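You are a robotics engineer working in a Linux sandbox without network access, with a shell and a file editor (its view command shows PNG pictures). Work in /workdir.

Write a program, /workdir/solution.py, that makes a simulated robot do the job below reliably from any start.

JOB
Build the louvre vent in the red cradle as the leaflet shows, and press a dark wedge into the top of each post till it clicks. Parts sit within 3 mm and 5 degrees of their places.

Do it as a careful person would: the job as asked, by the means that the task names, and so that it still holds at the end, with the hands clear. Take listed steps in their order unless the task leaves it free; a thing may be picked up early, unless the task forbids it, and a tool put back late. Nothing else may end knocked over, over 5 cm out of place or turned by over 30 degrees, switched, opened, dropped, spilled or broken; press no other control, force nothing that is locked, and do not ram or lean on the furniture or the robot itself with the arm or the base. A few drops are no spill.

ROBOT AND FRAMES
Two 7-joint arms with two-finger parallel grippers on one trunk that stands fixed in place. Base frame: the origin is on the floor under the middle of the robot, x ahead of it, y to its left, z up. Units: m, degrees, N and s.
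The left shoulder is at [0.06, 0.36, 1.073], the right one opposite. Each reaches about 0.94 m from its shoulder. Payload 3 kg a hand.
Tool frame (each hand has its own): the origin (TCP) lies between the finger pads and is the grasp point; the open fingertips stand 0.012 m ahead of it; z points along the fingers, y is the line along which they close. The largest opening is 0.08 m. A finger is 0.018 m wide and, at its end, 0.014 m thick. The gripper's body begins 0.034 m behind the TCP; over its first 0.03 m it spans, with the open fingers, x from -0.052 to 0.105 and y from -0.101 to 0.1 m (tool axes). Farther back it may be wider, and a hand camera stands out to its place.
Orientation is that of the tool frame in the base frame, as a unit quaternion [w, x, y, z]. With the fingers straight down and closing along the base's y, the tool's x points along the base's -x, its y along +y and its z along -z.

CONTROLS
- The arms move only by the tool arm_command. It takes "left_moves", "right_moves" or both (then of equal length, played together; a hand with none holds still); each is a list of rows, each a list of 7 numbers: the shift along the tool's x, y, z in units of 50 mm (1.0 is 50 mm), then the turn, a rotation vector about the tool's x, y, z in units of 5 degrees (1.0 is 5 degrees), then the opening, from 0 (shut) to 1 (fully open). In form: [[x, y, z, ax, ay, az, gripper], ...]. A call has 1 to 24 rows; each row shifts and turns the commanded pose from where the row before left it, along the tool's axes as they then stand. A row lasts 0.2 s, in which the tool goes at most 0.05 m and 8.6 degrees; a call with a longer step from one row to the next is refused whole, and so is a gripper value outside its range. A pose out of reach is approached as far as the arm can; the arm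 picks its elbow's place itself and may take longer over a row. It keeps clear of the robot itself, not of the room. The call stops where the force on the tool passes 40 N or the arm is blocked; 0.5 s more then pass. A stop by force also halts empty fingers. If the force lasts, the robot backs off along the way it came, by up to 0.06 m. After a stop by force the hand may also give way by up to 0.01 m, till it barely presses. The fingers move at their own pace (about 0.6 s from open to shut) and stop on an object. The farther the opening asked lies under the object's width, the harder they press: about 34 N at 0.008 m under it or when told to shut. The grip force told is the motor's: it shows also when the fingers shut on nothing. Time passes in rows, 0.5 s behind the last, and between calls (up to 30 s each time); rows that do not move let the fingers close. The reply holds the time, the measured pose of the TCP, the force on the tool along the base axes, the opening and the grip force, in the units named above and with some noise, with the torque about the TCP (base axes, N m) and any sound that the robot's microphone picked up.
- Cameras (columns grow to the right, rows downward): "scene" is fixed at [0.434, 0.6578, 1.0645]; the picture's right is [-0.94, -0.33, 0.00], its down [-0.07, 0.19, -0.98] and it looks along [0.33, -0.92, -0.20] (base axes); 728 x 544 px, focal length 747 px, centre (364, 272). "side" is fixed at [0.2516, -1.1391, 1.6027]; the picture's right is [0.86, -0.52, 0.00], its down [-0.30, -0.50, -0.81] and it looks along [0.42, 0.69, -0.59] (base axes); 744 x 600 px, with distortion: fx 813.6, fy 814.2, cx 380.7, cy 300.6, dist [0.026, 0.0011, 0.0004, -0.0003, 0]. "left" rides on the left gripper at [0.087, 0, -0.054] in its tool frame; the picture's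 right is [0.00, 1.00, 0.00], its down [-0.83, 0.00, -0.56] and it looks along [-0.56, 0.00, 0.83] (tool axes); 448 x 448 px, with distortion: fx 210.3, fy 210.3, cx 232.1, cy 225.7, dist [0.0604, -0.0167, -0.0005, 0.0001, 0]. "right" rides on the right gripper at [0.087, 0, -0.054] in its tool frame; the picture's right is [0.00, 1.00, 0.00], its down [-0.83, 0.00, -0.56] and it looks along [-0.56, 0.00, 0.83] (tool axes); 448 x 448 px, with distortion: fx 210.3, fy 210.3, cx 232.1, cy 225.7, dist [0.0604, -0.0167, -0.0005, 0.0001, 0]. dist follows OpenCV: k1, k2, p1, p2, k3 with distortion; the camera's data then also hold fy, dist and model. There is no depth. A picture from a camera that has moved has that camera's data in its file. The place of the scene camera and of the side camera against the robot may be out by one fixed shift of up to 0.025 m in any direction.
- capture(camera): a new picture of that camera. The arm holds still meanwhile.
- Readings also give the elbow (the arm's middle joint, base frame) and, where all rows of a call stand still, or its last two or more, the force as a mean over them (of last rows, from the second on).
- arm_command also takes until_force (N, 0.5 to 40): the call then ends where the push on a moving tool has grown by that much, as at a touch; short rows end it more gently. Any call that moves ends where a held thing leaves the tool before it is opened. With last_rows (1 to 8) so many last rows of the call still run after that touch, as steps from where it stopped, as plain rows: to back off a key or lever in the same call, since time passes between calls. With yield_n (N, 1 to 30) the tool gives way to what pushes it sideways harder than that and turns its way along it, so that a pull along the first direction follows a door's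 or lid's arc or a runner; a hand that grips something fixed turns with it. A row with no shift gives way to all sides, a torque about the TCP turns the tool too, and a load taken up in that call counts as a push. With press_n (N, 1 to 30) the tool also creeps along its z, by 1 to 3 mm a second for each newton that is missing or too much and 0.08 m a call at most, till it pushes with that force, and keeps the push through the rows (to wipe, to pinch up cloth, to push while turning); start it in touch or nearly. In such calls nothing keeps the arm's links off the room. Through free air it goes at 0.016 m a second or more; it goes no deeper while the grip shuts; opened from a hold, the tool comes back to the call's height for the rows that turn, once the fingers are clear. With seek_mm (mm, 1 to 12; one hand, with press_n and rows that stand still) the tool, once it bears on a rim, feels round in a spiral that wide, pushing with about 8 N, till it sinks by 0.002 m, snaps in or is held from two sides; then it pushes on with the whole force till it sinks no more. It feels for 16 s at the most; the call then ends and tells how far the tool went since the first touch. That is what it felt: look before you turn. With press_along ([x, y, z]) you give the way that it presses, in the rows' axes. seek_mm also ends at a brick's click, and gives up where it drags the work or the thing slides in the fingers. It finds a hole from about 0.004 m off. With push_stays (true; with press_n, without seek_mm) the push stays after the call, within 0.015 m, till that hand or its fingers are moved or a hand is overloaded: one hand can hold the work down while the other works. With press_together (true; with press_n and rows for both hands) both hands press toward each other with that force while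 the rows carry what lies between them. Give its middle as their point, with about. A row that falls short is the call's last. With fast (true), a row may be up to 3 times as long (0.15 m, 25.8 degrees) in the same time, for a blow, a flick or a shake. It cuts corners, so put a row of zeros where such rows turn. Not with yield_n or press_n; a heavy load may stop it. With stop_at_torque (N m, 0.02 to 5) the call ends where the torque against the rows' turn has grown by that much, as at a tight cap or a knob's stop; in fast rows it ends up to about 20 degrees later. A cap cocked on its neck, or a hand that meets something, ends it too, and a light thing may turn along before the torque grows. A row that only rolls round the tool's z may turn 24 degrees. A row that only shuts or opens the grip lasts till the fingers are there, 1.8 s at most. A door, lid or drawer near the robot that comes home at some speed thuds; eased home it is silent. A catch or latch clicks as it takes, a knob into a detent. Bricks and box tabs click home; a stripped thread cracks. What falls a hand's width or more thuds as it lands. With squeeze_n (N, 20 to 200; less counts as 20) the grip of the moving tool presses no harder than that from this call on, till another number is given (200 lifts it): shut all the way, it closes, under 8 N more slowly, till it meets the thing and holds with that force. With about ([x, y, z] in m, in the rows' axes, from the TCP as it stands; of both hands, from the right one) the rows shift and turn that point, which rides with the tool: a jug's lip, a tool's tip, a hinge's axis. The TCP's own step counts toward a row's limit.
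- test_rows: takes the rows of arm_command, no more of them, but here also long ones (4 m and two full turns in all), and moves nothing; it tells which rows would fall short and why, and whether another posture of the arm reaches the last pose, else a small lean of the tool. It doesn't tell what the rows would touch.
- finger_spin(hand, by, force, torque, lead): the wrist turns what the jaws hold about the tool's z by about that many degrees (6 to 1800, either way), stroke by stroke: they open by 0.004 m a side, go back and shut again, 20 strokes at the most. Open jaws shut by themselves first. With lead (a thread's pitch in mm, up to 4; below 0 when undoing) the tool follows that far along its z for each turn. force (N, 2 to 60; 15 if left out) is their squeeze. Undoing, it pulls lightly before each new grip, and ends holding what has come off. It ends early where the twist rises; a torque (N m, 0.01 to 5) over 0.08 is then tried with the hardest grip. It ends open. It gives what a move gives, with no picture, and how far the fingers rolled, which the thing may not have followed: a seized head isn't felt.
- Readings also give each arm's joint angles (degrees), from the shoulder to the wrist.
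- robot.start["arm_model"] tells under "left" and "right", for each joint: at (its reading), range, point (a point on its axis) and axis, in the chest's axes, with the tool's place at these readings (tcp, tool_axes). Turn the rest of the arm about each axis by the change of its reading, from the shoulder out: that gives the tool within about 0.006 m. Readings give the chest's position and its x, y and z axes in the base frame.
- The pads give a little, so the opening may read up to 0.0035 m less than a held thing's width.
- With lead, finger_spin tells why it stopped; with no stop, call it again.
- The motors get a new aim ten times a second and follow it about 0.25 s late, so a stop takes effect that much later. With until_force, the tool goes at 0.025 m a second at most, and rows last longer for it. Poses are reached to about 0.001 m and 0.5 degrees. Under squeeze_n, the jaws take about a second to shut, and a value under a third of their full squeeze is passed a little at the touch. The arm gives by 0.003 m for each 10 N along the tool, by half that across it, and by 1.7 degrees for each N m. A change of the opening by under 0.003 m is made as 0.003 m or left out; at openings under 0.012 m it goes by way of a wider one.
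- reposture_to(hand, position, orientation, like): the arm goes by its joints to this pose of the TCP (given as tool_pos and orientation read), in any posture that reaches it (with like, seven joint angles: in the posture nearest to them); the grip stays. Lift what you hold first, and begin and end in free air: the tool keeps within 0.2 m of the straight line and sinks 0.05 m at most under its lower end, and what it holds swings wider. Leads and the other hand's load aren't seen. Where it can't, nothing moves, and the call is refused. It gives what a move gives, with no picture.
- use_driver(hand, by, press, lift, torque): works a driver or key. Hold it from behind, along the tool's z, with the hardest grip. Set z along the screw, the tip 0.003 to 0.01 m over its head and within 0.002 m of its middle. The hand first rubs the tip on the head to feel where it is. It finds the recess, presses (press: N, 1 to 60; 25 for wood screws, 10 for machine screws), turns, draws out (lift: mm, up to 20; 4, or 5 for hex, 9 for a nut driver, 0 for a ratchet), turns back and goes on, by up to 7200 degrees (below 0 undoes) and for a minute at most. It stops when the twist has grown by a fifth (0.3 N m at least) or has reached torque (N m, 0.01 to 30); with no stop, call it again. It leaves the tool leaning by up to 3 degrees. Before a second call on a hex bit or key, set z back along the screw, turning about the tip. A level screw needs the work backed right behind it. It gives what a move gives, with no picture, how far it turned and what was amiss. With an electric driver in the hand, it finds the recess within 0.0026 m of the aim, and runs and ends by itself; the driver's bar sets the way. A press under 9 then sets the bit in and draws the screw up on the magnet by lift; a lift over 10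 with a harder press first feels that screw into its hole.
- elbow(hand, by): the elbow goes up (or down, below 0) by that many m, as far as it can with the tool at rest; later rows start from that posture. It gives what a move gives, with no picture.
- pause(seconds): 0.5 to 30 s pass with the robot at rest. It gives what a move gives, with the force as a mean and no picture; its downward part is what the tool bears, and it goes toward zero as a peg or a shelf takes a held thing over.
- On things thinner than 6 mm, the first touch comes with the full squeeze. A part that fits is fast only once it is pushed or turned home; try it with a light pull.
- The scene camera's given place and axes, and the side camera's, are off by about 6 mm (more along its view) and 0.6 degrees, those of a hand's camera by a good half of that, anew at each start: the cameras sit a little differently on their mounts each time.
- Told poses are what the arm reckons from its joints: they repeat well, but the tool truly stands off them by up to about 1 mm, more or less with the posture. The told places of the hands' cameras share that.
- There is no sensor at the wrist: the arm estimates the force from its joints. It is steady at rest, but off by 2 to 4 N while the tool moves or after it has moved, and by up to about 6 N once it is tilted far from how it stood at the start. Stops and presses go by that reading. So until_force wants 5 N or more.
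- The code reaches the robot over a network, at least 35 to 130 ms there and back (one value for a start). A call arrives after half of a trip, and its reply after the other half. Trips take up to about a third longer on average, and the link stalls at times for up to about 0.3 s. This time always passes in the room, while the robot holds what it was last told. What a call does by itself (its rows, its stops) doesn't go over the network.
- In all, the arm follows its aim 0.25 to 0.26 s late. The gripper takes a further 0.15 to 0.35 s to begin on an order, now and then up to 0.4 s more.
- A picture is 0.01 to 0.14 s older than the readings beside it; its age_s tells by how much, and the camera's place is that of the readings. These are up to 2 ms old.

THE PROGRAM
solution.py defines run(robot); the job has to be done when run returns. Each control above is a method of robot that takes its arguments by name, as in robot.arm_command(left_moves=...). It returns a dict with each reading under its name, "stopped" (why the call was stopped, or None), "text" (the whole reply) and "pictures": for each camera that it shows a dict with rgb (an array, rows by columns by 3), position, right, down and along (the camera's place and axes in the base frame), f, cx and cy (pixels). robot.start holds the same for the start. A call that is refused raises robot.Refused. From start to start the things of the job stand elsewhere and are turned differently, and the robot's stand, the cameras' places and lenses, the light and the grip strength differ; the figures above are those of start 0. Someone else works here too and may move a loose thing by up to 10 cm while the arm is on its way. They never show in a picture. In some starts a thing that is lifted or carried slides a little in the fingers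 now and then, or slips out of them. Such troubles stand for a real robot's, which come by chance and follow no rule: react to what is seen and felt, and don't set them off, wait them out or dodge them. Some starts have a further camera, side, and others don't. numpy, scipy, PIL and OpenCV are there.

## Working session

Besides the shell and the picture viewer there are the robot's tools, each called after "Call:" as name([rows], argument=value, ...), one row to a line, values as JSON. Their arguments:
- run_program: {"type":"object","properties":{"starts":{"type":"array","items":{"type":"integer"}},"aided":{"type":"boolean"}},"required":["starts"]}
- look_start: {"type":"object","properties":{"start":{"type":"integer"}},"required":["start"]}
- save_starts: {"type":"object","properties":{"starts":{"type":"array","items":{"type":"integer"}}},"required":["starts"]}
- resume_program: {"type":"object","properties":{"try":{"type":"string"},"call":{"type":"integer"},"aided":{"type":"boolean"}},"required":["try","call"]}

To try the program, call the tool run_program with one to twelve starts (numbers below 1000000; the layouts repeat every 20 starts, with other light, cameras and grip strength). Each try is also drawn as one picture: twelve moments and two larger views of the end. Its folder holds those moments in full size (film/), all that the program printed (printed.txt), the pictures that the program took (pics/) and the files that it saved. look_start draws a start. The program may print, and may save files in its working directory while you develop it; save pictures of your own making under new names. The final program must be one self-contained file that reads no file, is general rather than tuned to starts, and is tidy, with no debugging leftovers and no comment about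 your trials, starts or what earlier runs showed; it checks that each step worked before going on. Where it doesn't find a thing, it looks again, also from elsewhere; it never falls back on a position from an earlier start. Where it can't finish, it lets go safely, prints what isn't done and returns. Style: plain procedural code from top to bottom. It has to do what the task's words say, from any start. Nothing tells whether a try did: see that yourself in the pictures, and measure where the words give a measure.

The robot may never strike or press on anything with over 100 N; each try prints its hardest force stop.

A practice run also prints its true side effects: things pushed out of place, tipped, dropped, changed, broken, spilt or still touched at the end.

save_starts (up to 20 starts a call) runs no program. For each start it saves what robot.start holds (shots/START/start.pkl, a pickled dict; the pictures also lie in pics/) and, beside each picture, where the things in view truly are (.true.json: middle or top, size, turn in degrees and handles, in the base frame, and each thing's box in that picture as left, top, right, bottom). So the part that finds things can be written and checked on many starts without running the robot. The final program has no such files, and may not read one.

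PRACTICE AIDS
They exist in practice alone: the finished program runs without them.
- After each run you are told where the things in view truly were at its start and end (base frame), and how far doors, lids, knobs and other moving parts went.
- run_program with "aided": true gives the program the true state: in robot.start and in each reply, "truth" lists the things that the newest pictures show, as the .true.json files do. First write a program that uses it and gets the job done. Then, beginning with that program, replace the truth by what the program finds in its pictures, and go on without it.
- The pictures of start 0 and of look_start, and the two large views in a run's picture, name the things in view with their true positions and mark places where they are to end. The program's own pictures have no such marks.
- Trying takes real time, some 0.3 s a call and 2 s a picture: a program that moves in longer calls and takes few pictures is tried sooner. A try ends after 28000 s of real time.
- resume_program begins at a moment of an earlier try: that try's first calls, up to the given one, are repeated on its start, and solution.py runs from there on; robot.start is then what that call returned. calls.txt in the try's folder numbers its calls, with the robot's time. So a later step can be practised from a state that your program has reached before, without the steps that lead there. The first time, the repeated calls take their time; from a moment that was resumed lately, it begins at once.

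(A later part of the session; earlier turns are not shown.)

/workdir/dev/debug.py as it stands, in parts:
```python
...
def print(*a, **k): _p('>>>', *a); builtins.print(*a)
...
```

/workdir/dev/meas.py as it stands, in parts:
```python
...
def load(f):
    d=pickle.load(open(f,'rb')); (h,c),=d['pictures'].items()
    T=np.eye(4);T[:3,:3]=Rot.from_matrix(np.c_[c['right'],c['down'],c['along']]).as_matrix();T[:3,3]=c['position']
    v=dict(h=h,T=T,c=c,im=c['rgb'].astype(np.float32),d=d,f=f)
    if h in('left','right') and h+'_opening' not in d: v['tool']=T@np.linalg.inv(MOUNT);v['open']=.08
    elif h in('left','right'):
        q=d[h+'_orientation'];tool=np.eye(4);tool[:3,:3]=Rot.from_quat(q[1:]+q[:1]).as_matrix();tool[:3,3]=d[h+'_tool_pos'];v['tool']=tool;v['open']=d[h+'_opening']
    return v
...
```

```bash
cd /workdir; cat src/4_move.py src/5_track.py
```

```text
# ---------------------------------------------------------------- moving and looking

def note(reply):
    """Take over the readings of a reply."""
    for hand, state in hands.items():
        w, x, y, z = reply[hand + '_orientation']
        pose = frame(reply[hand + '_tool_pos'])
        pose[:3, :3] = Rotation.from_quat([x, y, z, w]).as_matrix()
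        where[hand] = None, pose
        state['opening'], state['force'] = reply[hand + '_opening'], np.array(reply[hand + '_wrist_force'])
        state['joints'] = reply[hand + '_joint angles']
    if reply.get('heard'):
        sounds.append(str(reply['heard']))
    for hand, state in hands.items():
        for name in load_of(hand):
            if state['opening'] < max(state['width'] - 0.005, state['width'] / 2):
                lose(name)
                raise Trouble(f'the {kind(name)} has slipped out of the fingers')
    return reply


def lose(name):
    """Note that a thing is not where it was thought to be; it is likely to lie below there."""
    lost.add(name)
    if kind(name) in ('post', 'wedge'):
        end_for_end[name] = 0
    if where[name][0] is not None:
        where[name] = None, at(*middle_of(name)[:2, 3], bench['top'])


def other_than(hand):
    return 'left' if hand == 'right' else 'right'


def load_of(hand):
    return family(hand)[1:]


def follow(robot, hand, poses, pace=0.049, **options):
    """Move the tool through the poses; the reply of the last call."""
    rows, last = [], pose_of(hand)
    for pose in poses:
        shift, turn = (inv(last) @ pose)[:3, 3], turn_of(inv(last) @ pose)
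        count = int(max(norm(shift) / pace, norm(turn) / 8.5)) + 1
        for i in range(count):
            step = shift @ frame(turn=turn * i / count)[:3, :3]
            rows.append(np.r_[step / count / 0.05, turn / count / 5, hands[hand]['aperture'] / 0.08].tolist())
        last = pose
    for first in range(0, len(rows), 24):
        reply = note(robot.arm_command(**{hand + '_moves': rows[first:first + 24]}, **options))
        if reply['stopped']:
            break
    return reply


def miss(pose, goal):
    """The distance and the angle between two poses."""
    return norm(pose[:3, 3] - goal[:3, 3]), norm(turn_of(inv(pose) @ goal))


def move(robot, hand, poses, **options):
    """Move through free air to the last of the poses, and check the arrival."""
    for _ in range(2):
        stopped = follow(robot, hand, poses, **options)['stopped']
        if stopped:
            setbacks.append((hand, poses[-1]))
            lost.update({'cradle', 'rack'} & set(where))
            raise Trouble(f'the {hand} hand was stopped: {stopped}')
        distance, angle = miss(pose_of(hand), poses[-1])
        if distance < 0.005 and angle < 2:
            return
        poses = poses[-1:]
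    setbacks.append((hand, poses[-1]))
    raise Trouble(f'the {hand} arm fell short')


def creep(robot, hand, poses, force=7):
    """Move slowly through the poses until something is touched; whether it was."""
    for rest in (poses, poses[-1:], poses[-1:]):
        if follow(robot, hand, rest, pace=0.004, until_force=force)['stopped']:
            return True
        if miss(pose_of(hand), poses[-1])[0] < 0.004:
            break
    return False


def set_fingers(robot, hand, aperture):
    hands[hand]['aperture'] = min(aperture, 0.08)
    return note(robot.arm_command(**{hand + '_moves': [[0, 0, 0, 0, 0, 0, hands[hand]['aperture'] / 0.08]]}))


def bulk_of(hand):
    """The blocks of a hand and its load, in the tool frame."""
    return inv(pose_of(hand)) @ np.concatenate([hand_blocks(hand), blocks_of(load_of(hand))])


def raised(hand, pose, height):
    """The pose lifted until the hand and its load are above the height."""
    return at(z=max(0, height - heights(pose @ bulk_of(hand))[0].min())) @ pose


def swing_and_yaw(pose):
    swing = aimed((0, 0, 0), -pose[:3, 2])
    level = inv(swing) @ pose @ DOWN
    return turn_of(swing), np.degrees(np.arctan2(level[1, 0], level[0, 0]))


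def travel(robot, hand, goal, height=0.0):
    """Go up, over everything and down to the goal, turning the way that the last joint allows."""
    start, height = pose_of(hand), max(height, sky())
    (swing, yaw), (last_swing, last_yaw) = swing_and_yaw(start), swing_and_yaw(goal)
    first, last = raised(hand, start, height), raised(hand, goal, height)
    ways = []
    for turn in (last_yaw - yaw + 180) % 360 - 180 + np.array([0, 360, -360]):
        count = int(max(miss(first, last)[0] / 0.046, np.hypot(turn, norm(last_swing - swing)) / 8)) + 2
        share = np.linspace(0, 1, count)[:, None]
        way = frame(first[:3, 3] + share * (last - first)[:3, 3], swing + share * (last_swing - swing))
        way = way @ frame(turn=(yaw + share * turn) * (0, 0, 1)) @ DOWN
        ways.append((abs(np.diff(posture(hand, way)[2])).max() > 120, count, way))
    way = [raised(hand, pose, height) for pose in min(ways, key=itemgetter(0, 1))[2]]
    leaflet, bulk = blocks_of(name for name in where if name == 'leaflet'), bulk_of(hand)
    for pose in way[1:-1]:
        while posture(hand, pose)[0] > FULL_STRETCH or clearance(pose @ bulk[None], leaflet)[0] < 0.02:
            pose[:2, 3] += 0.005 * unit(hands[hand]['shoulder'][:2] - pose[:2, 3])
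    ends = [pose for pose, end in ((way[0], start),) if miss(pose, end)[0] > 0.002]
    move(robot, hand, ends + way[1:] + [goal] * int(miss(way[-1], goal)[0] > 0.002))


def park(robot, hand):
    """Take a hand out of the other's way, and unwind its shoulder if that has turned far."""
    state = hands[hand]
    rest = at(0.47, state['shoulder'][1] * 1.25, 1.08) @ DOWN
    if miss(pose_of(hand), rest)[0] > 0.03:
        travel(robot, hand, rest)
    if max(abs(state['joints'][0]), abs(state['joints'][2])) > 45:
        unwind(robot, hand, rest)


def unwind(robot, hand, pose):
    """Go to a pose in free air by the joints, in a posture like that at the start."""
    x, y, z, w = Rotation.from_matrix(pose[:3, :3]).as_quat()
    try:
        note(robot.reposture_to(hand=hand, position=pose[:3, 3].tolist(), orientation=[w, x, y, z],
                                like=hands[hand]['home']))
    except robot.Refused:
        note(robot.elbow(hand=hand, by=0.2))


def back_off(robot):
    """Lift both hands clear of everything; an arm whose shoulder has turned over is unwound high above the bench."""
    for hand, state in hands.items():
        overturned = abs(state['joints'][0]) > 100 or state['joints'][1] < -45
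        clear = raised(hand, pose_of(hand), sky())
        if miss(pose_of(hand), clear)[0] > 0.002:
            follow(robot, hand, [clear], pace=0.02)
        if overturned:
            aside = at(0.47, state['shoulder'][1] * 1.25, 1.1) @ DOWN
            follow(robot, hand, [raised(hand, at(*aside[:2, 3] - clear[:2, 3]) @ clear, sky() + 0.06)])
            unwind(robot, hand, aside)
        else:
            note(robot.elbow(hand=hand, by=0.2))


def look(robot, hand):
    return develop(robot.capture(camera=hand)['pictures'][hand], hand)


# ---------------------------------------------------------------- keeping track of things

PLAIN, SURE, DOUBTFUL, ABSENT = 0.75, 0.62, 0.45, 0.3  # merits of a fit
SEAT_BONUS = {'slat': 0.15, 'post': 0.15, 'wedge': 0.28}  # a fit in a seat is less likely to be chance
LOOKOUTS = [('right', at(0.66, -0.30, 1.12)), ('left', at(0.66, 0.20, 1.12)), ('right', at(0.70, -0.05, 1.06)),
            ('left', at(0.68, 0.42, 1.06)), ('right', at(0.70, -0.50, 1.06)), ('left', at(0.66, 0.05, 1.06, -70)),
            ('right', at(0.66, -0.15, 1.06, 70)), ('left', at(0.56, 0.15, 1.04)), ('right', at(0.56, -0.25, 1.04))]


def track(view, name, anywhere=False):
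    """Update a thing that rests on the bench, with all it holds; it may have been shifted. Tell the merit."""
    start = where[name]
    if name in FIXTURES:
        where[name] = None, at(*start[1][:2, 3], bench['top'], turn_of(start[1])[2])
        worth = best_fit(view, name, middle_of(name), [(0.003, 0.003, 0.001, 0.3, 0.3, 1),
                                                       (0.012, 0.012, 0.001, 0.3, 0.3, 5)])
    elif kind(name) in RESTS:
        worth = fit_loose(view, name, view)
    else:
        worth = best_fit(view, name, middle_of(name), [(0.003, 0.003, 0.003, 2, 2, 2), (0.01, 0.01, 0.008, 6, 6, 6)])
    if worth < SURE or anywhere:
        found, pose = discover(view, name, (start[1], 0.16, 60))
        if found > worth + 0.05:
            worth, where[name] = found, (None, pose)
    if worth < DOUBTFUL:
        where[name] = start
    elif name in FIXTURES:
        bench['top'] += 0.3 * (pose_of(name)[2, 3] - bench['top'])
    return worth


def track_seated(view, name):
    """Update a part that sits in a holder, where it has a little play and may lean."""
    holder, pose = where[name]
    poses = [seat @ twin for seat in SEATS[kind(holder), kind(name)][0] for twin in SYMMETRY]
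    where[name] = holder, min(poses, key=lambda seat: norm(seat - pose))
    if 'rail' not in name:
        spreads = [(0.0003, 0.0003, 0.001, 0.7, 0.7, 0.7), (0.001, 0.001, 0.005, 3, 3, 2)]
    elif len(family(name)) > 1:
        spreads = [(0.0006, 0.0005, 0.0005, 0.3, 0.2, 0.2)]
    else:
        spreads = [(0.0006, 0.0005, 0.0005, 0.3, 0.2, 0.2), (0.002, 0.002, 0.004, 3, 2, 1)]
    return best_fit(view, name, pose_of(name), spreads)


def track_held(view, name):
    """Update a part in the fingers, where it can slide along the pads, mostly downward, and turn on them."""
    pivot, aside = pose_of(where[name][0]), 0.0012 if kind(name) == 'wedge' else 0.005
    twist = 6 if kind(name) == 'slat' else 0.5
    upward = pose_of(name)[:3, 2] @ pivot[:3, :3]
    pivot = pivot @ frame(turn=(0, np.degrees(np.arctan2(upward[0], upward[2])), 0))
    return best_fit(view, name, pivot, [(0.0004, 0.0004, 0.0004, 0.3, 0.6, 0.5), (0.0006, 0.0004, 0.006, 0.3, 0.6, 0.5),
                                        (0.0006, 0.0004, 0.002, 0.3, 3, twist), (aside, 0.0006, 0.006, 0.5, 8, 1)])


def which_end_up(view, name):
    """Weigh up which end of a stray part is its top: a post's tenon is longer and split there, a wedge is thicker."""
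    holder, pose = where[name]
    if holder not in (None, *hands) or end_for_end.get(name, 1) > 0.4:
        end_for_end.pop(name, None)
        return
    marks, middle, shares = SHAPES[kind(name)]['marks'], END_OVER_END[kind(name)][2, 3] / 2, []
    ends = abs(marks[:, 2] - middle) > middle * (0.85 if kind(name) == 'post' else 0.99)
    for turn in (np.eye(4), END_OVER_END[kind(name)]):
        where[name] = holder, pose @ turn
        settle(view, name, middle_of(name), (0.002, 0.002, 0.002, 1, 6 if kind(name) == 'wedge' else 2, 1))
        model = model_of([name])
        model.update(marks=model['marks'][ends], runs=model['runs'][ends])
        shares.append(edge_support(view, model, np.eye(4))[0])
    evidence = end_for_end[name] + shares[0] - shares[1]
    end_for_end[name] = abs(evidence)
    if evidence > 0:
        where[name] = holder, pose


def observe(robot, hand, name=None, anywhere=False):
    """Look from where the hand is; update the hand's load, and the named thing with its holders."""
    view = look(robot, hand)
    for part in load_of(hand):
        if track_held(view, part) < ABSENT:
            follow(robot, hand, [pose_of(hand)])
    chain = [name] if name in where else []
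    while chain and where[chain[0]][0] not in (None, *hands):
        chain.insert(0, where[chain[0]][0])
    for thing in chain:
        if where[thing][0] in hands:
            best_fit(view, thing, middle_of(thing), [(0.003, 0.003, 0.003, 1, 1, 1), (0.008, 0.008, 0.008, 5, 5, 5)])
            continue
        if where[thing][0] is None:
            gone = sight(view, thing) > 0.1 and track(view, thing, anywhere) < DOUBTFUL
        else:
            gone = track_seated(view, thing) < ABSENT and len(family(thing)) == 1 and sight(view, thing) > 0.3
        if gone:
            lose(thing)
            raise Trouble(f'the {kind(thing)} is not where it was')
    for part in load_of(hand) + chain[-1:]:
        which_end_up(view, part)
    return view


def view_from(robot, hand, pose):
    park(robot, other_than(hand))
    if not load_of(hand):
        hands[hand]['aperture'] = 0.08
    travel(robot, hand, pose @ DOWN)
    view = observe(robot, hand)
    for name in ('cradle', 'rack'):
        if name in where and name not in lost and sight(view, name) > 0.5:
            track(view, name)
    return view


def overlook(point, side=0):
    """A hand and a pose from which it looks down on a point, or slantwise from one side."""
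    y = np.clip(point[1] + 0.13 * side, -0.6, 0.6)
    return 'left' if y > 0 else 'right', at(np.clip(point[0] - 0.04, 0.5, 0.74), y, sky() + 0.06, -25 * side)


def locate(view, name, near):
    """How well the picture shows the thing where it fits best, loose or in a seat; and that place."""
    start = where[name]
    worth, pose = discover(view, name, near)
    where[name] = None, pose
    options = [(worth * min(1, 0.4 + sight(view, name)), where[name])]
    for seat in free_seats(name):
        put(name, seat[0], seat_pose(seat, name))
        if merit(view, name) > ABSENT / 2 and kind(name) in RESTS:
            options.append((track_seated(view, name) + SEAT_BONUS[kind(name)], where[name]))
    where[name] = start
    return max(options, key=itemgetter(0))


def confirm(robot, name, first, near):
    """Look at a find from a second place, and tell its merit; a small loose part has to fit both pictures."""
    places = [overlook(middle_of(name)[:2, 3], side) for side in (0, 1, -1)]
    apart = [min(0.08, miss(pose @ DOWN @ hands[hand]['eye'], first['camera'])[0]) for hand, pose in places]
    second = view_from(robot, *places[np.argmax(apart)])
    if where[name][0] is not None:
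        return track_seated(second, name) + SEAT_BONUS[kind(name)]
    if kind(name) not in RESTS:
        worth, where[name] = locate(second, name, near)
        return worth
    fit_loose(second, name, first)
    settle(first, name, line_of_sight(second, name), (0.0005, 0.0005, 0.002, 1, 1, 0.5))
    views = first, second
    return 0.1 + np.average([merit(view, name) for view in views], weights=[0.01 + sight(view, name) for view in views])


def find(robot, name, views=(), near=None):
    """Look for a thing in these views, then from place after place."""
    start = where[name]
    lookouts = [] if views else [overlook(pose_of(name)[:2, 3], side) for side in (0, 1, -1)]
    lookouts += LOOKOUTS[len(views):]
    while views or lookouts:
        views = views or [view_from(robot, *lookouts.pop(0))]
        worth, where[name], view = max(((*locate(view, name, near), view) for view in views), key=itemgetter(0))
        if worth > DOUBTFUL and (worth < PLAIN or kind(name) in RESTS and where[name][0] is None):
            worth = confirm(robot, name, view, near)
        if worth > SURE:
            lost.discard(name)
            return
        where[name], views = start, ()
    raise Trouble(f'the {kind(name)} is not to be found')


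def survey(robot):
    """Calibrate both cameras and find the things of the job."""
    views = []
    for hand, pose in LOOKOUTS[:2]:
        for nudge in (at(), at(x=-0.06, z=-0.05), at(x=-0.1, z=-0.1), at(x=0.04, z=-0.1)):
            travel(robot, hand, nudge @ pose @ DOWN)
            view = look(robot, hand)
            if calibrate(view):
                views.append(view)
                break
        else:
            raise Trouble(f"the {hand} hand's camera does not show its fingers")
    where['leaflet'] = None, at(x=1, yaw=-90)
    worth, pose = max((discover(view, 'leaflet', (pose_of('leaflet'), 1, 45)) for view in views), key=itemgetter(0))
    where['leaflet'] = None, pose
    if worth < DOUBTFUL:
        del where['leaflet']
    for name in ('cradle', 'rack', 'top rail', 'bottom rail'):
        where[name] = None, np.eye(4)
        lost.add(name)
        for part in ('slat', 'wedge') * (name == 'rack'):
            where.update({f'{part} {i + 1}': ('rack', seat) for i, seat in enumerate(SEATS['rack', part][0])})
        find(robot, name, views)
    bench.update(top=(pose_of('cradle')[2, 3] + pose_of('rack')[2, 3]) / 2, doubt=0.001)
    view = view_from(robot, *overlook(pose_of('rack')[:2, 3]))
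    where.update({f'post {i + 1}': ('rack', seat) for i, seat in enumerate(SEATS['rack', 'post'][0])})
    for name in family('rack')[1:]:
        if sight(view, name) > 0.3 and track_seated(view, name) < ABSENT:
            lose(name)
    for name in sorted(lost):
        find(robot, name, [view, *views])
```

```bash
cd /workdir; cat src/6_job.py
```

```text
# ---------------------------------------------------------------- picking up and seating

# Where a wedge is tried: along the pads, where the camera judges its place least well, and across them.
PECKS = sorted(itertools.product((0, 0.0016, -0.0016, 0.0032, -0.0032), (0, 0.0013, -0.0013)),
               key=lambda place: abs(place[0]) + 1.6 * abs(place[1]))


def pick(robot, name, hand, grip):
    """Take a part with this grip, unless it turns out to lie so differently that a new plan is due."""
    giver = where[name][0] if where[name][0] in hands else None
    height, expected = max(sky(), heights(blocks_of([name]))[1].max() + 0.02), pose_of(name)
    if not giver:
        park(robot, other_than(hand))
    hands[hand]['aperture'] = rate(hand, name, expected, [grip], surroundings(name))[1][0]
    travel(robot, hand, raised(hand, expected @ grip[0], height), height)
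    for first in (True, False):
        observe(robot, hand, name, anywhere=first)
        distance, angle = miss(pose_of(name), expected)
        if distance > 0.02 or angle > 15:
            return
        goal = pose_of(name) @ grip[0]
        hover = raised(hand, goal, heights(blocks_of([name]))[1].max() + 0.015)
        if pose_of(hand)[2, 3] - hover[2, 3] < 0.035:
            break
        move(robot, hand, [at(z=0.03) @ hover, hover])
    if clearance(goal @ bulk_of(hand)[None], surroundings(name))[0] < -0.001:
        setbacks.append((hand, goal))
        return
    move(robot, hand, [at(z=0.03) @ goal])
    dip = 0.009 if grip[0][2, 2] > -0.6 else 0
    if creep(robot, hand, [at(z=0.022) @ goal, at(z=-dip) @ goal], 8) and dip:
        move(robot, hand, [at(z=0.0005) @ pose_of(hand)])
    high, opening = (pose_of(hand) - goal)[2, 3], hands[hand]['aperture']
    if high < 0.005:
        set_fingers(robot, hand, 0)
    if abs(hands[hand]['opening'] - grip[1]) > 0.003:
        set_fingers(robot, hand, opening)
        move(robot, hand, [at(z=0.04) @ pose_of(hand)], pace=0.02)
        setbacks.append((hand, goal))
        if where[name][0] is None:
            lose(name)
        raise Trouble(f'the fingers did not get hold of the {kind(name)}')
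    goal = at(z=high * (dip > 0)) @ goal
    where[name] = hand, inv(goal) @ pose_of(name)
    hands[hand]['width'] = grip[1]
    if giver:
        set_fingers(robot, giver, hands[giver]['width'] + 0.02)
        move(robot, giver, [pose_of(giver) @ at(z=-0.14)])
    else:
        move(robot, hand, [at(z=0.01) @ goal, at(z=0.03) @ goal], pace=0.02)


def hold_out(robot, name):
    """Hold a part upright from the side, where the other hand can best take it."""
    hand, held = where[name]
    cost, tool = offering(hand, inv(held))
    if np.isfinite(cost):
        park(robot, other_than(hand))
        travel(robot, hand, tool)
        observe(robot, hand)


def set_down(robot, name):
    """Lay a held part on the bench where there is room; it has to be looked for afterwards."""
    hand = where[name][0]
    tool, bulk = at(yaw=swing_and_yaw(pose_of(hand))[1]) @ DOWN, bulk_of(hand)
    middle = tool @ inv(pose_of(hand)) @ middle_of(name)
    tools = BENCH_SPOTS @ at(*-middle[:2, 3], bench['top'] - heights(tool @ bulk)[0].min()) @ tool
    room = np.minimum(clearance(tools[:, None] @ bulk, blocks_of(fixed_things())), 0.04)
    goal = tools[np.argmax(room - np.isinf(strain(hand, tools)))]
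    park(robot, other_than(hand))
    travel(robot, hand, at(z=0.02) @ goal)
    creep(robot, hand, [at(z=-0.01) @ goal])
    lose(name)
    set_fingers(robot, hand, hands[hand]['width'] + 0.02)
    move(robot, hand, [raised(hand, pose_of(hand), sky())], pace=0.025)


def push(robot, name, hand, first, last):
    """Push a loose part along, with the fingertips just above what it lies on."""
    park(robot, other_than(hand))
    hands[hand]['aperture'] = 0
    travel(robot, hand, raised(hand, first, heights(blocks_of([name]))[1].max() + 0.015))
    touched = creep(robot, hand, [at(z=-0.006) @ first])
    level = at(z=(pose_of(hand) - first)[2, 3] + 0.0015 if touched else 0)
    creep(robot, hand, [level @ first, level @ last], 10)
    put(name, None, at(*(pose_of(hand) - first)[:2, 3]) @ pose_of(name))
    lose(name)
    move(robot, hand, [at(*0.005 * unit((first - last)[:2, 3]), 0.03) @ pose_of(hand)], pace=0.015)


def viewpoint(hand, tool):
    """A pose near the tool's goal from which the hand's camera sees both ends of the cradle past a held rail."""
    eye, bulk, around, cradle = hands[hand]['eye'], bulk_of(hand), obstacles(), pose_of('cradle')
    marks = SHAPES['cradle']['marks']
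    ends = moved(cradle, np.concatenate([marks[marks[:, 0] > 0.12], marks[marks[:, 0] < -0.12]]))
    best = -np.inf, tool
    for yaw, x, y, z in itertools.product((0, 90, -90), (-0.04, 0, 0.04, 0.08), (0, -0.14, 0.14), (0, 0.05)):
        pose = cradle @ at(yaw=yaw) @ inv(cradle) @ tool
        pose = raised(hand, frame((pose @ (x, y, 0, 0))[:3] * (1, 1, 0)) @ pose, sky() + z)
        local = moved(inv(pose @ eye), ends)
        seen = abs(local[:, :2]).max(1) < 0.92 * local[:, 2]
        seen &= ~hidden((pose @ eye)[:3, 3], ends, np.concatenate([pose @ bulk, around]))
        shares = [end.mean() for end in np.array_split(seen, 2)]
        worth = min(shares) + sum(shares) / 4 - abs(y) - 2 * z - abs(x) - 0.05 * strain(hand, pose)
        if worth > best[0] and clearance(pose @ bulk[None], around)[0] > 0.012:
            best = worth, pose
    return best[1]


def feel(robot, hand):
    """Feel round for the hole with the part bearing on its rim."""
    down = (-pose_of(hand)[2, :3]).tolist()
    return note(robot.arm_command(**{hand + '_moves': [[0] * 7] * 5}, press_n=10, seek_mm=3, press_along=down))


def peck(robot, hand, goal, depth):
    """Try a wedge at place after place, since feeling round would turn it in the fingers; whether it went in."""
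    across = goal[:3, 1]
    for forth, aside in PECKS:
        aim = frame(forth * np.cross(across, (0, 0, 1)) + aside * across) @ goal
        rise = max(0.001, depth + 0.008 - (pose_of(hand) - goal)[2, 3])
        creep(robot, hand, [at(z=rise) @ pose_of(hand), at(z=depth + 0.008) @ aim, at(z=0.004) @ aim], 6)
        if (pose_of(hand) - goal)[2, 3] < 0.007:
            return True
    return False


def clicked_since(count):
    return any('snap' in sound or 'click' in sound for sound in sounds[count:])


def press_home(robot, hand, since):
    """Press straight down, harder each time, till there is a click."""
    floor = at(z=-0.02) @ pose_of(hand)
    for force in (20, 28, 36):
        if not clicked_since(since):
            follow(robot, hand, [floor], pace=0.002, until_force=force)


def insert(robot, name, seat, twin, final):
    """Set the held part into a seat and keep hold of it. False if so much has changed that a new plan is due."""
    (hand, held), holder, expected = where[name], seat[0], seat_pose(seat, name)
    depth = 0 if holder == 'bench' else SEATS[kind(holder), kind(name)][1]

    def tool(lift):
        return at(z=lift) @ seat_pose(seat, name) @ twin @ inv(where[name][1])

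    def changed():
        distance, angle = miss(inv(where[name][1]), inv(held))
        return miss(seat_pose(seat, name), expected)[0] > 0.02 or distance > 0.006 or angle > 6

    park(robot, other_than(hand))
    travel(robot, hand, viewpoint(hand, tool(0)) if 'rail' in name else raised(hand, tool(0), sky()))
    observe(robot, hand, holder, anywhere=True)
    if changed():
        return False
    if 'rail' in name:
        travel(robot, hand, tool(depth + 0.022))
    elif pose_of(hand)[2, 3] > tool(depth + 0.04)[2, 3]:
        move(robot, hand, [at(z=pose_of(hand)[2, 3] - tool(0)[2, 3] - 0.005) @ tool(0), tool(depth + 0.022)])
    for _ in range(3):
        observe(robot, hand, holder)
        if changed():
            return False
        if kind(name) == 'wedge' and depth:
            since, entered = len(sounds), peck(robot, hand, tool(0), depth)
            if entered and final:
                press_home(robot, hand, since)
            if entered and clicked_since(since):
                clicked.add(name)
            if name in clicked or entered and not final:
                return True
        else:
            creep(robot, hand, [tool(depth + 0.012), tool(-0.003)])
            if (pose_of(hand) - tool(0))[2, 3] > 0.004 and depth:
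                feel(robot, hand)
            observe(robot, hand)
            high = (pose_of(name) - seat_pose(seat, name))[2, 3]
            if high < 0.004 and miss(pose_of(name), seat_pose(seat, name) @ twin)[0] < 0.008:
                return True
        rise = np.clip((tool(depth + 0.022) - pose_of(hand))[2, 3], 0.02, 0.06)
        move(robot, hand, [at(z=rise) @ pose_of(hand)], pace=0.02)
    setbacks.append((hand, tool(0)))
    misfits.append(name)
    if misfits.count(name) % 2 == 0:
        set_down(robot, name)
    raise Trouble(f'the {kind(name)} does not go into its seat')


def release(robot, name, seat, twin, opening):
    hand = where[name][0]
    put(name, None if seat[0] == 'bench' else seat[0], seat_pose(seat, name) @ twin)
    set_fingers(robot, hand, opening)
    move(robot, hand, [at(z=0.035) @ pose_of(hand)], pace=0.025)
    observe(robot, hand, name)


def is_in(name, seat):
    """Whether a part, as last seen, is well within its tolerance of the seat."""
    if where[name][0] != seat[0]:
        return False
    middle = frame(SHAPES[kind(name)]['marks'].mean(0))
    distance, angle = min((miss(middle_of(name), seat_pose(seat, name) @ twin @ middle) for twin in SYMMETRY),
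                          key=itemgetter(1))
    if kind(name) == 'wedge':
        return distance < 0.012
    return distance < 0.0028 and angle < (1.5 if 'rail' in name else 4.5)


def sits(name, seat):
    return is_in(name, seat) and (kind(name) != 'wedge' or name in clicked)


def room_for(name, goal):
    """A racked post that keeps the hands from a loose part, and a spot on the bench where it would not."""
    for post in [other for other in family('rack') if kind(other) == 'post']:
        place = where[post]
        for spot in free_spots(post):
            put(post, None, seat_pose(spot, post))
            helps = np.isfinite(best_grip(name, goal)[0])
            where[post] = place
            if helps:
                return post, spot


def advance(robot, name, goal):
    """Do the next thing that brings a part nearer to its goal seat."""
    if where[name][0] in hands:
        cost, seat, twin, opening = best_seat(name, goal)
        if np.isfinite(cost):
            if insert(robot, name, seat, twin, seat == goal):
                release(robot, name, seat, twin, opening)
            return
        if kind(name) in SIDE_GRIPS and inv(where[name][1])[2, 2] > -0.6:
            hold_out(robot, name)
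    cost, hand, grip = best_grip(name, goal)
    if np.isfinite(cost):
        return pick(robot, name, hand, grip)
    if where[name][0] in hands:
        set_down(robot, name)
    elif where[name][0] is None and kind(name) in SIDE_GRIPS and (plan := best_push(name)):
        return push(robot, name, *plan)
    elif detour := goal[0] != 'bench' and room_for(name, goal):
        for _ in range(5):
            if where[detour[0]][0] is not None:
                advance(robot, *detour)
        return
    if where[name][0] is None:
        lose(name)
    raise Trouble(f'no arm can bring the {kind(name)} to its seat')


# ---------------------------------------------------------------- the job

STEPS = [('cradle', 'bottom rail'), ('bottom rail', 'slat'), ('bottom rail', 'post'),
         ('bottom rail', 'top rail'), ('top rail', 'wedge')]


def unfilled(holder, part):
    """The holder's seats for this kind of part that are not yet filled, and the parts that are left for them."""
    seats = [(holder, i) for i in range(len(SEATS[holder, part][0]))]
    parts = [name for name in where if kind(name) == part]
    return ([seat for seat in seats if not any(sits(name, seat) for name in parts)],
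            [name for name in parts if not any(sits(name, seat) for seat in seats)])


def next_task(goals, parts):
    """The part and the seat to work on: the seat that is hardest to reach, and a loose part before a racked one."""
    return max(min((best_grip(name, goal)[0] - 30 * (where[name][0] is None), name, goal) for name in parts)
               for goal in goals)[1:]


def fill(robot, holder, part):
    """Fill all the holder's seats for this kind of part, hop by hop, and see that each part sits."""
    task, troubles, shaken = None, 0, False
    for _ in range(80):
        try:
            if shaken:
                shaken = False
                back_off(robot)
            for name in load_of('left') + load_of('right'):
                if name != task[0]:
                    set_down(robot, name)
            for thing in sorted(lost, key=lambda thing: thing not in FIXTURES):
                find(robot, thing, near=(pose_of(thing), 0.4, 85 if thing in FIXTURES else 180))
            goals, parts = unfilled(holder, part)
            if not goals:
                return
            if task is None or task[0] in clicked or task[1] not in goals:
                task = next_task(goals, parts)
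            advance(robot, *task)
        except (Trouble, robot.Refused) as trouble:
            print(trouble)
            troubles, shaken = troubles + 1, True
            if not any(load_of(hand) for hand in hands):
                task = None
            if troubles > 10:
                break
    raise Trouble(f'the {part} does not come to sit')


def run(robot):
    start = robot.start
    for hand in ('left', 'right'):
        chest = np.array(start['chest position']) + np.array(start['arm_model'][hand]['point'][1]) @ start['chest axes']
        hands[hand] = {'shoulder': chest, 'aperture': 0.08, 'mount': np.eye(4), 'green': np.zeros(3),
                       'home': list(start[hand + '_joint angles'])}
    note(start)
    steps = list(STEPS)
    try:
        survey(robot)
        while steps:
            fill(robot, *steps[0])
            del steps[0]
        print('The vent is built.')
    except (Trouble, robot.Refused) as trouble:
        print(f'Not done, because {trouble}:', ', '.join(f'{part} on {holder}' for holder, part in steps))
    for hand in sorted(hands, key=load_of, reverse=True):
        try:
            for name in load_of(hand):
                set_down(robot, name)
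            park(robot, hand)
        except (Trouble, robot.Refused) as trouble:
            print(trouble)
```

```bash
cd /workdir; grep -n -i "top rail" runs/021_start208/log.txt | cut -c1-200 | head -70; cat dev/debug.py | head -120
```

```text
25:FIND 7 top rail
26:     discover top rail right 0.84 [0.8804 -0.5413 0.7424|1.6 -16.2 176.9]
27:     locate top rail 0.84 None
28:     discover top rail left 0.38 [0.7193 -0.0540 0.7873|-7.4 11.0 -108.6]
29:     locate top rail 0.38 None
351:PICK 187 t=396 top rail right w44 lean -8 x40 z18 [0.8804 -0.5413 0.7424|1.6 -16.2 176.9]
354:     fit top rail    0.95 (e0.95 c0.92 L1365) d [-0.7 -2.8  2. ] mm [ 0.8  0.1 -0.2] deg
355:     discover top rail right 0.95 [0.8811 -0.5392 0.7452|1.5 -14.3 176.9]
357:     fit top rail    0.94 (e0.95 c0.84 L1551) d [-1.  -1.2  2.6] mm [-2.9 -0.5 -0.1] deg
361:>>> the fingers did not get hold of the top rail
362:FIND 199 top rail
365:     discover top rail right 0.40 [0.9136 -0.5469 0.7464|6.0 -7.9 176.7]
366:     locate top rail 0.40 None
369:     discover top rail right 0.37 [0.8837 -0.5366 0.7438|-1.3 4.5 177.7]
370:     locate top rail 0.37 None
374:     discover top rail right 0.00 [0.8822 -0.5377 0.7477|2.2 -19.3 176.3]
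375:     locate top rail 0.00 None
379:     discover top rail right 0.33 [0.8874 -0.5347 0.7446|2.4 -0.3 -2.7]
380:     locate top rail 0.33 None
386:     discover top rail left 0.17 [1.0303 -0.1677 0.7848|1.0 -0.9 96.4]
387:     locate top rail 0.14 None
394:     discover top rail right 0.00 [0.8822 -0.5377 0.7477|2.2 -19.3 176.3]
395:     locate top rail 0.00 None
400:     discover top rail left 0.00 [0.8822 -0.5377 0.7477|2.2 -19.3 176.3]
401:     locate top rail 0.00 None
406:     discover top rail right 0.41 [0.8979 -0.5507 0.7410|-1.2 -1.9 -3.1]
407:     locate top rail 0.41 None
414:     discover top rail left 0.35 [0.8695 -0.5468 0.7396|3.8 -6.6 -178.4]
415:     locate top rail 0.35 None
423:     discover top rail right 0.00 [0.8822 -0.5377 0.7477|2.2 -19.3 176.3]
424:     locate top rail 0.00 None
431:     discover top rail left 0.00 [0.8822 -0.5377 0.7477|2.2 -19.3 176.3]
432:     locate top rail 0.00 None
439:     discover top rail right 0.18 [0.7220 -0.5287 0.7397|2.7 -0.9 178.0]
440:     locate top rail 0.18 None
441:>>> the top rail is not to be found
442:FIND 233 top rail
446:     discover top rail right 0.39 [0.9061 -0.5482 0.7568|9.7 -7.1 176.6]
447:     locate top rail 0.39 None
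451:     discover top rail right 0.40 [0.8841 -0.5367 0.7438|-2.6 2.5 178.2]
452:     locate top rail 0.40 None
456:     discover top rail right 0.38 [0.8710 -0.5451 0.7521|-16.7 -0.9 -4.2]
457:     locate top rail 0.38 None
462:     discover top rail right 0.34 [0.8887 -0.5399 0.7374|1.3 -1.1 176.6]
463:     locate top rail 0.34 None
470:     discover top rail left 0.11 [1.0243 -0.2257 0.7872|-1.9 1.9 97.2]
471:     locate top rail 0.11 None
479:     discover top rail right 0.10 [0.9795 -0.4148 0.7348|-0.4 -0.3 64.1]
480:     locate top rail 0.10 None
486:     discover top rail left 0.00 [0.8822 -0.5377 0.7477|2.2 -19.3 176.3]
487:     locate top rail 0.00 None
491:     discover top rail right 0.41 [0.9117 -0.5520 0.7367|-1.5 1.5 -3.2]
492:     locate top rail 0.41 None
498:     discover top rail left 0.75 [0.8834 -0.5562 0.7452|26.8 -0.3 -4.3]
499:     locate top rail 0.75 None
504:     discover top rail right 0.27 [0.9012 -0.5449 0.7411|0.6 -3.8 -4.0]
505:     locate top rail 0.27 None
511:     discover top rail right 0.00 [0.8822 -0.5377 0.7477|2.2 -19.3 176.3]
512:     locate top rail 0.00 None
519:     discover top rail left 0.00 [0.8822 -0.5377 0.7477|2.2 -19.3 176.3]
520:     locate top rail 0.00 None
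528:     discover top rail right 0.36 [0.9216 -0.5500 0.7353|-1.7 -4.9 178.0]
529:     locate top rail 0.31 None
530:>>> the top rail is not to be found
531:FIND 269 top rail
535:     discover top rail right 0.38 [0.8830 -0.5232 0.7348|0.6 0.3 -3.1]
536:     locate top rail 0.38 None
539:     discover top rail right 0.38 [0.8869 -0.5381 0.7423|-3.4 1.0 -3.3]
540:     locate top rail 0.38 None
543:     discover top rail right 0.31 [0.8893 -0.5249 0.7380|-0.2 0.3 -2.9]


# ================= development only
import os, pickle, time, copy, traceback
_log = open('log.txt', 'w') if os.path.basename(os.getcwd()) != 'workdir' else None
import builtins
def _p(*a): builtins.print(*a, file=_log, flush=True)
def print(*a, **k): _p('>>>', *a); builtins.print(*a)
_S = {'n': 0, 't': 0, 'call': 0}
def _fmt(P): return '[%.4f %.4f %.4f|%s]' % (*P[:3, 3], ' '.join('%.1f' % a for a in turn_of(P)))
def _wrap(name, after=None, before=None):
    f = globals()[name]
    def g(*a, **k):
        if before: before(*a, **k)
        r = f(*a, **k)
        if after: after(r, *a, **k)
        return r
    globals()[name] = g
def _overlay(v, sc=2):
    im = np.uint8(np.clip(np.maximum(v['light'],0)**(1/2.2), 0, 255))[..., ::-1]
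    im = cv2.resize(im, None, fx=sc, fy=sc, interpolation=cv2.INTER_CUBIC)
    names = [n for n in where if n not in hands]
    if names:
        marks, n, l = outline(v, model_of(names), np.eye(4)); ok = v['distance'][(direction_of(n), *cells(v, pixels(v, marks)))] < 1.2
        for p, o in zip(pixels(v, marks).T, ok): cv2.circle(im, tuple(np.round((p + .5) * sc - .5).astype(int)), 1, (0, 255, 255) if o else (255, 0, 255), -1)
    return im
def _flush():
    if _S.get('view') is not None:
        cv2.imwrite('v%03d.jpg' % _S['vn'], _overlay(_S['view']), [cv2.IMWRITE_JPEG_QUALITY, 88]); _S['view'] = None
class _Robot:
    def __init__(self, r): self.r = r; self.start = r.start; self.Refused = r.Refused
    def drop(self, k):
        hand, left = _S['drop']; rows = k.get(hand + '_moves')
        if rows is None or not load_of(hand): return None
        if 'until_force' in k or 'press_n' in k: _S['drop'] = None; return None
        if left >= len(rows): _S['drop'] = hand, left - len(rows); return None
        _S['drop'] = None; wide = min(1, (hands[hand]['width'] + .008) / .08)
        r = self.r.arm_command(**{hand + '_moves': rows[:left] + [[0] * 6 + [wide]] * 4})
        r = self.r.arm_command(**{hand + '_moves': [[0] * 7]}); _p('>>> TESTDROP', load_of(hand), r[hand + '_tool_pos'])
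        return r
    def __getattr__(self, n):
        def call(**k):
            if n != 'test_rows': _flush()
            _S['call'] += 1
            pickle.dump((where, hands, bench, clicked, lost), open('state%03d.pkl' % (_S['call'] - 1), 'wb')) if n == 'capture' else None
            r = self.drop(k) if n == 'arm_command' and _S.get('drop') else None
            if r is None: r = getattr(self.r, n)(**k)
            _S['t'] = r.get('t', _S['t']); _S['reply'] = r
            if r.get('heard'): _p('      HEARD', r['heard'])
            if n == 'capture':
                _S['pic'] = {a: b for a, b in r['pictures'][k['camera']].items()}
                if r.get('truth') is not None: pickle.dump(r['truth'], open('truth%03d.pkl' % _S['call'], 'wb'))
            return r
        return call
def _look(v, robot, hand):
    _S['view'] = v; _S['vn'] = _S['call']; _p('   look', _S['call'], hand, 't=%.0f' % _S['t'], 'faint %.0f' % v['faint'])
    pickle.dump((_S['pic'], hand), open('pic%03d.pkl' % _S['call'], 'wb'))
_wrap('look', _look)
def _bf0(view, name, *a): _S['before'] = pose_of(name)
def _bf(r, view, name, pivot, spreads):
    if _S.get('quiet'): return
    pivot = np.broadcast_to(pivot, (len(spreads), 4, 4))[0]
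    D = inv(pivot) @ pose_of(name) @ inv(_S['before']) @ pivot; m = model_of(shown(name)); e, l, _ = edge_support(view, m, np.eye(4))
    _p('     fit %-11s %.2f (e%.2f c%.2f L%d) d %s mm %s deg' % (name, r, e, colour_support(view, m, np.eye(4)), l, np.round(D[:3, 3] * 1e3, 1), np.round(turn_of(D), 1)))
_wrap('best_fit', _bf, _bf0)
_wrap('discover', lambda r, view, name, *a: (_S.update(quiet=0), _p('     discover', name, view['hand'], '%.2f' % r[0], _fmt(r[1]))), lambda *a: _S.update(quiet=1))
_wrap('locate', lambda r, view, name, *a: _p('     locate', name, '%.2f' % r[0], r[1][0]))
_wrap('find', None, lambda robot, name, *a, **k: _p('FIND', _S['call'], name))
def _weu0(view, name): _S['z0'] = pose_of(name)[:3, 2]; _S['shares'] = []
_wrap('edge_support', lambda r, *a: _S.get('shares', []).append(round(float(r[0]), 2)))
_wrap('which_end_up', lambda r, view, name: _S['shares'] and _p('     end_up', _S['shares'], round(end_for_end[name], 2), 'FLIP' if pose_of(name)[:3, 2] @ _S['z0'] < 0 else ''), _weu0)
def _follow(r, robot, hand, poses, **k):
    if r['stopped'] or 'until_force' in k or miss(pose_of(hand), poses[-1])[0] > .002:
        _p('    follow', _S['call'], hand, 'err', np.round((pose_of(hand) - poses[-1])[:3, 3] * 1e3, 1), np.round(turn_of(pose_of(hand) @ inv(poses[-1])), 1), 'F', hands[hand]['force'], 'o', hands[hand]['opening'], 'TOUCH' if 'as was asked' in str(r['stopped']) else (r['stopped'] or '')[:150])
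_wrap('follow', _follow)
_wrap('travel', lambda r, robot, hand, goal, *a: _p('    travel', _S['call'], hand, np.round(goal[:3, 3], 3), 'q', _S['reply'][hand + '_joint angles'], 'est', np.round(posture(hand, pose_of(hand)), 3)))
_wrap('pick', None, lambda robot, name, hand, grip: _p('PICK', _S['call'], 't=%.0f' % _S['t'], name, hand, 'w%.0f lean %.0f x%.0f' % (grip[1] * 1e3, np.degrees(np.arctan2(grip[0][2, 0], -grip[0][2, 2])), grip[0][0, 3] * 1e3), 'z%.0f' % (grip[0][2, 3] * 1e3), _fmt(pose_of(name))))
_wrap('confirm', lambda r, *a: _p('     confirm %.2f' % r, _fmt(pose_of(a[1]))))
_wrap('set_down', None, lambda robot, name: _p('SETDOWN', name))
_wrap('insert', None, lambda robot, name, seat, *a: _p('INSERT', _S['call'], 't=%.0f' % _S['t'], name, seat))
_wrap('feel', lambda r, robot, hand, *a: _p('    feel', np.round((pose_of(hand) - _S['f0'])[:3, 3] * 1e3, 1), 'F', hands[hand]['force'], (r['stopped'] or '').split(': ', 1)[-1][:60]), lambda robot, hand, *a: _S.update(f0=pose_of(hand)))
_wrap('set_fingers', lambda r, robot, hand, a: _p('    fingers', hand, a, '->', hands[hand]['opening'], r[hand + '_gripper_force'], hands[hand]['force']))
_wrap('calibrate', lambda r, v: _p('     calibrate', r, _fmt(hands[v['hand']]['mount']), hands[v['hand']]['green']))
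def _arm(r, robot, hand, a):
    if a == 0 and _S.get('picking') and _S['drops'] < MAXDROPS and _S['rng'].random() < DROP.get(kind(_S['picking']), 0):
        _S['drop'] = hand, int(_S['rng'].integers(*DROPROWS)); _S['drops'] += 1
_wrap('set_fingers', _arm)
_wrap('pick', None, lambda robot, name, *a: _S.update(picking=name))
_wrap('push', None, lambda robot, name, hand, a, b: _p('SLIDE', _S['call'], name, hand, _fmt(a), _fmt(b)))
def _resume(robot):
    w, h, b, c, l = pickle.load(open(RESUME, 'rb')); where.update(w); hands.update(h); bench.update(b); clicked.update(c); lost.update(l); note(robot.start)
if RESUME: survey = _resume
_run = run
def run(robot):
    np.set_printoptions(suppress=True, linewidth=200); t = time.time()
    _S.update(drops=0, rng=np.random.default_rng(SEED + (0 if RESUME else int(robot.start['pictures']['left']['rgb'][::50, ::50].sum()))))
    try: _run(_Robot(robot))
    except Exception: print(traceback.format_exc())
    _flush()
    for n in where: _p('  END', n, where[n][0], _fmt(middle_of(n)) if n not in hands else '')
    _p('robot time %.0f real %.0f cpu %.0f calls %d' % (_S['t'], time.time() - t, time.process_time(), _S['call']))
```

```bash
cd /workdir; sed -n 348,364p runs/021_start208/log.txt | cut -c1-220; ls runs/021_start208 | grep '^v' | tr '\n' ' '; cat dev/mont.py; cat dev/off.py; ls shots/8 shots/108 2>/dev/null
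```

```text
     fit cradle      0.82 (e0.82 c0.79 L2482) d [-0.   0.  -0.6] mm [-0.2 -0.1  0.2] deg
     fit bottom rail 0.28 (e0.71 c0.03 L108) d [ 0.1 -0.  -0. ] mm [-0.  0. -0.] deg
     fit post 2      0.82 (e0.83 c0.99 L599) d [-0.1  0.   0.3] mm [ 0.2 -0.1  0.1] deg
PICK 187 t=396 top rail right w44 lean -8 x40 z18 [0.8804 -0.5413 0.7424|1.6 -16.2 176.9]
    travel 188 right [ 0.841 -0.543  0.928] q [-11.9, 57.1, -7.1, 52.6, 19.4, 67.5, -19.4] est [  0.701  66.902 -17.088]
   look 189 right t=399 faint 14
     fit top rail    0.95 (e0.95 c0.92 L1365) d [-0.7 -2.8  2. ] mm [ 0.8  0.1 -0.2] deg
     discover top rail right 0.95 [0.8811 -0.5392 0.7452|1.5 -14.3 176.9]
   look 191 right t=402 faint 12
     fit top rail    0.94 (e0.95 c0.84 L1551) d [-1.  -1.2  2.6] mm [-2.9 -0.5 -0.1] deg
    follow 193 right err [ 0.   0.6 -0. ] [0.1 0.3 0.2] F [1.5 1.  2.6] o 0.0496 
    fingers right 0 -> 0.0199 40.9 [2.6 0.  1.8]
    fingers right 0.049999999999999996 -> 0.0501 0.0 [1.1 2.6 1.6]
>>> the fingers did not get hold of the top rail
FIND 199 top rail
    travel 200 right [ 0.74  -0.538  0.966] q [-3.1, 33.5, -14.6, 87.3, 9.2, 60.2, -19.8] est [  0.621  59.638 -14.662]
   look 201 right t=414 faint 16
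v002.jpg v004.jpg v007.jpg v009.jpg v011.jpg v014.jpg v016.jpg v022.jpg v024.jpg v026.jpg v029.jpg v032.jpg v038.jpg v040.jpg v043.jpg v046.jpg v048.jpg v054.jpg v056.jpg v060.jpg v064.jpg v066.jpg v072.jpg v074.jpg v076.jpg v079.jpg v082.jpg v088.jpg v090.jpg v093.jpg v097.jpg v100.jpg v109.jpg v111.jpg v117.jpg v119.jpg v121.jpg v124.jpg v127.jpg v133.jpg v135.jpg v138.jpg v142.jpg v145.jpg v147.jpg v153.jpg v155.jpg v164.jpg v166.jpg v168.jpg v171.jpg v173.jpg v179.jpg v181.jpg v184.jpg v187.jpg v189.jpg v191.jpg v201.jpg v203.jpg v205.jpg v207.jpg v210.jpg v213.jpg v216.jpg v219.jpg v222.jpg v225.jpg v228.jpg v231.jpg v235.jpg v237.jpg v239.jpg v241.jpg v244.jpg v247.jpg v250.jpg v253.jpg v256.jpg v259.jpg v261.jpg v264.jpg v267.jpg v271.jpg v273.jpg v275.jpg v277.jpg v280.jpg v283.jpg v286.jpg v289.jpg v292.jpg v295.jpg v297.jpg v300.jpg v303.jpg v307.jpg v309.jpg v311.jpg v313.jpg v316.jpg v319.jpg v322.jpg v325.jpg v328.jpg v331.jpg v335.jpg v337.jpg v339.jpg v341.jpg v344.jpg v347.jpg v350.jpg v353.jpg v356.jpg v359.jpg v362.jpg v365.jpg v369.jpg v371.jpg v373.jpg v375.jpg v378.jpg v381.jpg v384.jpg v387.jpg v390.jpg v393.jpg v395.jpg v398.jpg v401.jpg v405.jpg v407.jpg v409.jpg v411.jpg v414.jpg v417.jpg v420.jpg v423.jpg v426.jpg v431.jpg v433.jpg v435.jpg v437.jpg v440.jpg v443.jpg v446.jpg v449.jpg v452.jpg v455.jpg v458.jpg v461.jpg v465.jpg v467.jpg v469.jpg v471.jpg v474.jpg v477.jpg v480.jpg v483.jpg v486.jpg v489.jpg v493.jpg v495.jpg v497.jpg v499.jpg v502.jpg v505.jpg v508.jpg v511.jpg v514.jpg v517.jpg v519.jpg v522.jpg v525.jpg import sys,cv2,numpy as np,glob
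# usage: mont.py out cols scale files...
out,cols,sc=sys.argv[1],int(sys.argv[2]),float(sys.argv[3])
ims=[]
for f in sys.argv[4:]:
    im=cv2.imread(f); im=cv2.resize(im,None,fx=sc,fy=sc,interpolation=cv2.INTER_CUBIC if sc>1 else cv2.INTER_AREA)
    cv2.putText(im,f.split('/')[-1][:-4],(4,14),0,0.5,(0,255,255),1); ims.append(im)
H=max(i.shape[0] for i in ims);W=max(i.shape[1] for i in ims)
ims=[np.pad(i,((0,H-i.shape[0]),(0,W-i.shape[1]),(0,0))) for i in ims]
while len(ims)%cols: ims.append(np.zeros_like(ims[0]))
cv2.imwrite(out,np.vstack([np.hstack(ims[i:i+cols]) for i in range(0,len(ims),cols)]))
"""offline helpers"""
import pickle,sys,time,glob,json
for _f in sorted(glob.glob('/workdir/src/[1-9]_*.py')): exec(compile(open(_f).read(),_f,'exec'))
np.set_printoptions(precision=2,suppress=True,linewidth=200)
def setup(st):
    where.clear()
    for h in('left','right'):
        q=st[h+'_orientation'];T=frame(st[h+'_tool_pos']);T[:3,:3]=Rotation.from_quat(q[1:]+q[:1]).as_matrix()
        where[h]=None,T;hands[h]=dict(opening=st[h+'_opening'],mount=np.eye(4),green=np.zeros(3),shoulder=np.array([.06,.36 if h=='left' else -.36,1.073]))
NAMES={'red vent cradle':'cradle','dark bottom rail':'bottom rail','light top rail':'top rail','pale slat':'slat','tenoned post':'post','dark wedge':'wedge','slat rack':'rack'}
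def truth_of(s):
    T={}
    for k in(s%20,s%20+100):
        for f in glob.glob(f'/workdir/shots/{k}/pics/*.true.json'):
            for t in json.load(open(f))['things']: T[(t['name'],tuple(np.round(t['centre'],2)))]=t
    out=[]
    for t in T.values():
        if not any(t['name']==u['name'] and norm(np.subtract(t['centre'],u['centre']))<.015 for u in out): out.append(t)
    return out
def world_from(things,flip=0):
    lying=[]
    for t in things:
        k=NAMES.get(t['name']) or ('leaflet' if 'leaflet' in t['name'] else None)
        if k in('cradle','rack','bottom rail','top rail'): where[k]=None,at(*t['centre'][:2],t['centre'][2]-t['size'][2]/2,t['yaw'])
        if k=='leaflet': where[k]=None,at(*t['centre'][:2],.74,t['yaw'])@at(y=-.0965)
        if k=='post' and t['tilt']>20: lying.append(t)
    for k in('slat','post','wedge'):
        for i,seat in enumerate(SEATS['rack',k][0]):
            P=pose_of('rack')@seat
            if k!='post' or any(t['name']=='tenoned post' and t['tilt']<20 and norm(P[:2,3]-t['centre'][:2])<.02 for t in things): where[f'{k} {i+1}']='rack',seat
    return lying
def overlay(v,names,sc=2):
    im=np.uint8(np.clip(np.maximum(v['light'],0)**(1/2.2),0,255))[...,::-1];im=cv2.resize(im,None,fx=sc,fy=sc,interpolation=cv2.INTER_CUBIC)
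    names=[n for n in names if n not in hands]
    if names:
        marks,n,l=outline(v,model_of(names),np.eye(4));ok=v['distance'][(direction_of(n),*cells(v,pixels(v,marks)))]<1.2
        for p,o in zip(pixels(v,marks).T,ok): cv2.circle(im,tuple(np.round((p+.5)*sc-.5).astype(int)),0 if sc<3 else 1,(0,255,255) if o else (255,0,255),-1)
    return im
def replay(run,n):
    w,h,b,c,*l=pickle.load(open(f'{run}/state{n-1:03d}.pkl','rb'));lost.clear();lost.update(*l);clicked.clear();clicked.update(c);where.clear();where.update(w);hands.clear();hands.update(h);bench.update(b)
    pic,hand=pickle.load(open(f'{run}/pic{n:03d}.pkl','rb'));return develop(pic,hand)
def fmt(P): return '[%.4f %.4f %.4f|%s]' % (*P[:3, 3], ' '.join('%.1f' % a for a in turn_of(P)))
shots/108:
pics
start.pkl

shots/8:
pics
start.pkl
```

```bash
cd /workdir; R=runs/021_start208; python3 dev/mont.py /tmp/m.png 3 0.62 $R/v002.jpg $R/v189.jpg $R/v191.jpg $R/v201.jpg $R/v203.jpg $R/v207.jpg; python3 -c "
import json,glob
for f in glob.glob('shots/8/pics/*.true.json'):
    for t in json.load(open(f))['things']:
        if 'rail' in t['name'] or 'leaflet' in t['name'] or 'cradle' in t['name']: print(f[-22:],t['name'],t['centre'],t['size'],t['yaw'],t['tilt'])
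"
```

```text
ics/000_side.true.json red vent cradle [0.758, -0.16, 0.755] [0.31, 0.12, 0.03] 71.0 0
ics/000_side.true.json dark bottom rail [0.836, -0.406, 0.762] [0.27, 0.044, 0.026] 173.0 0
ics/000_side.true.json light top rail [0.882, -0.54, 0.758] [0.27, 0.044, 0.02] -2.0 13
cs/000_scene.true.json red vent cradle [0.758, -0.16, 0.755] [0.31, 0.12, 0.03] 71.0 0
cs/000_scene.true.json dark bottom rail [0.836, -0.406, 0.762] [0.27, 0.044, 0.026] 173.0 0
cs/000_scene.true.json light top rail [0.882, -0.54, 0.758] [0.27, 0.044, 0.02] -2.0 13
cs/000_right.true.json red vent cradle [0.758, -0.16, 0.755] [0.31, 0.12, 0.03] 71.0 0
cs/000_right.true.json dark bottom rail [0.836, -0.406, 0.762] [0.27, 0.044, 0.026] 173.0 0
cs/000_right.true.json light top rail [0.882, -0.54, 0.758] [0.27, 0.044, 0.02] -2.0 13
ics/000_left.true.json red vent cradle [0.758, -0.16, 0.755] [0.31, 0.12, 0.03] 71.0 0
ics/000_left.true.json dark bottom rail [0.836, -0.406, 0.762] [0.27, 0.044, 0.026] 173.0 0
ics/000_left.true.json light top rail [0.882, -0.54, 0.758] [0.27, 0.044, 0.02] -2.0 13
```

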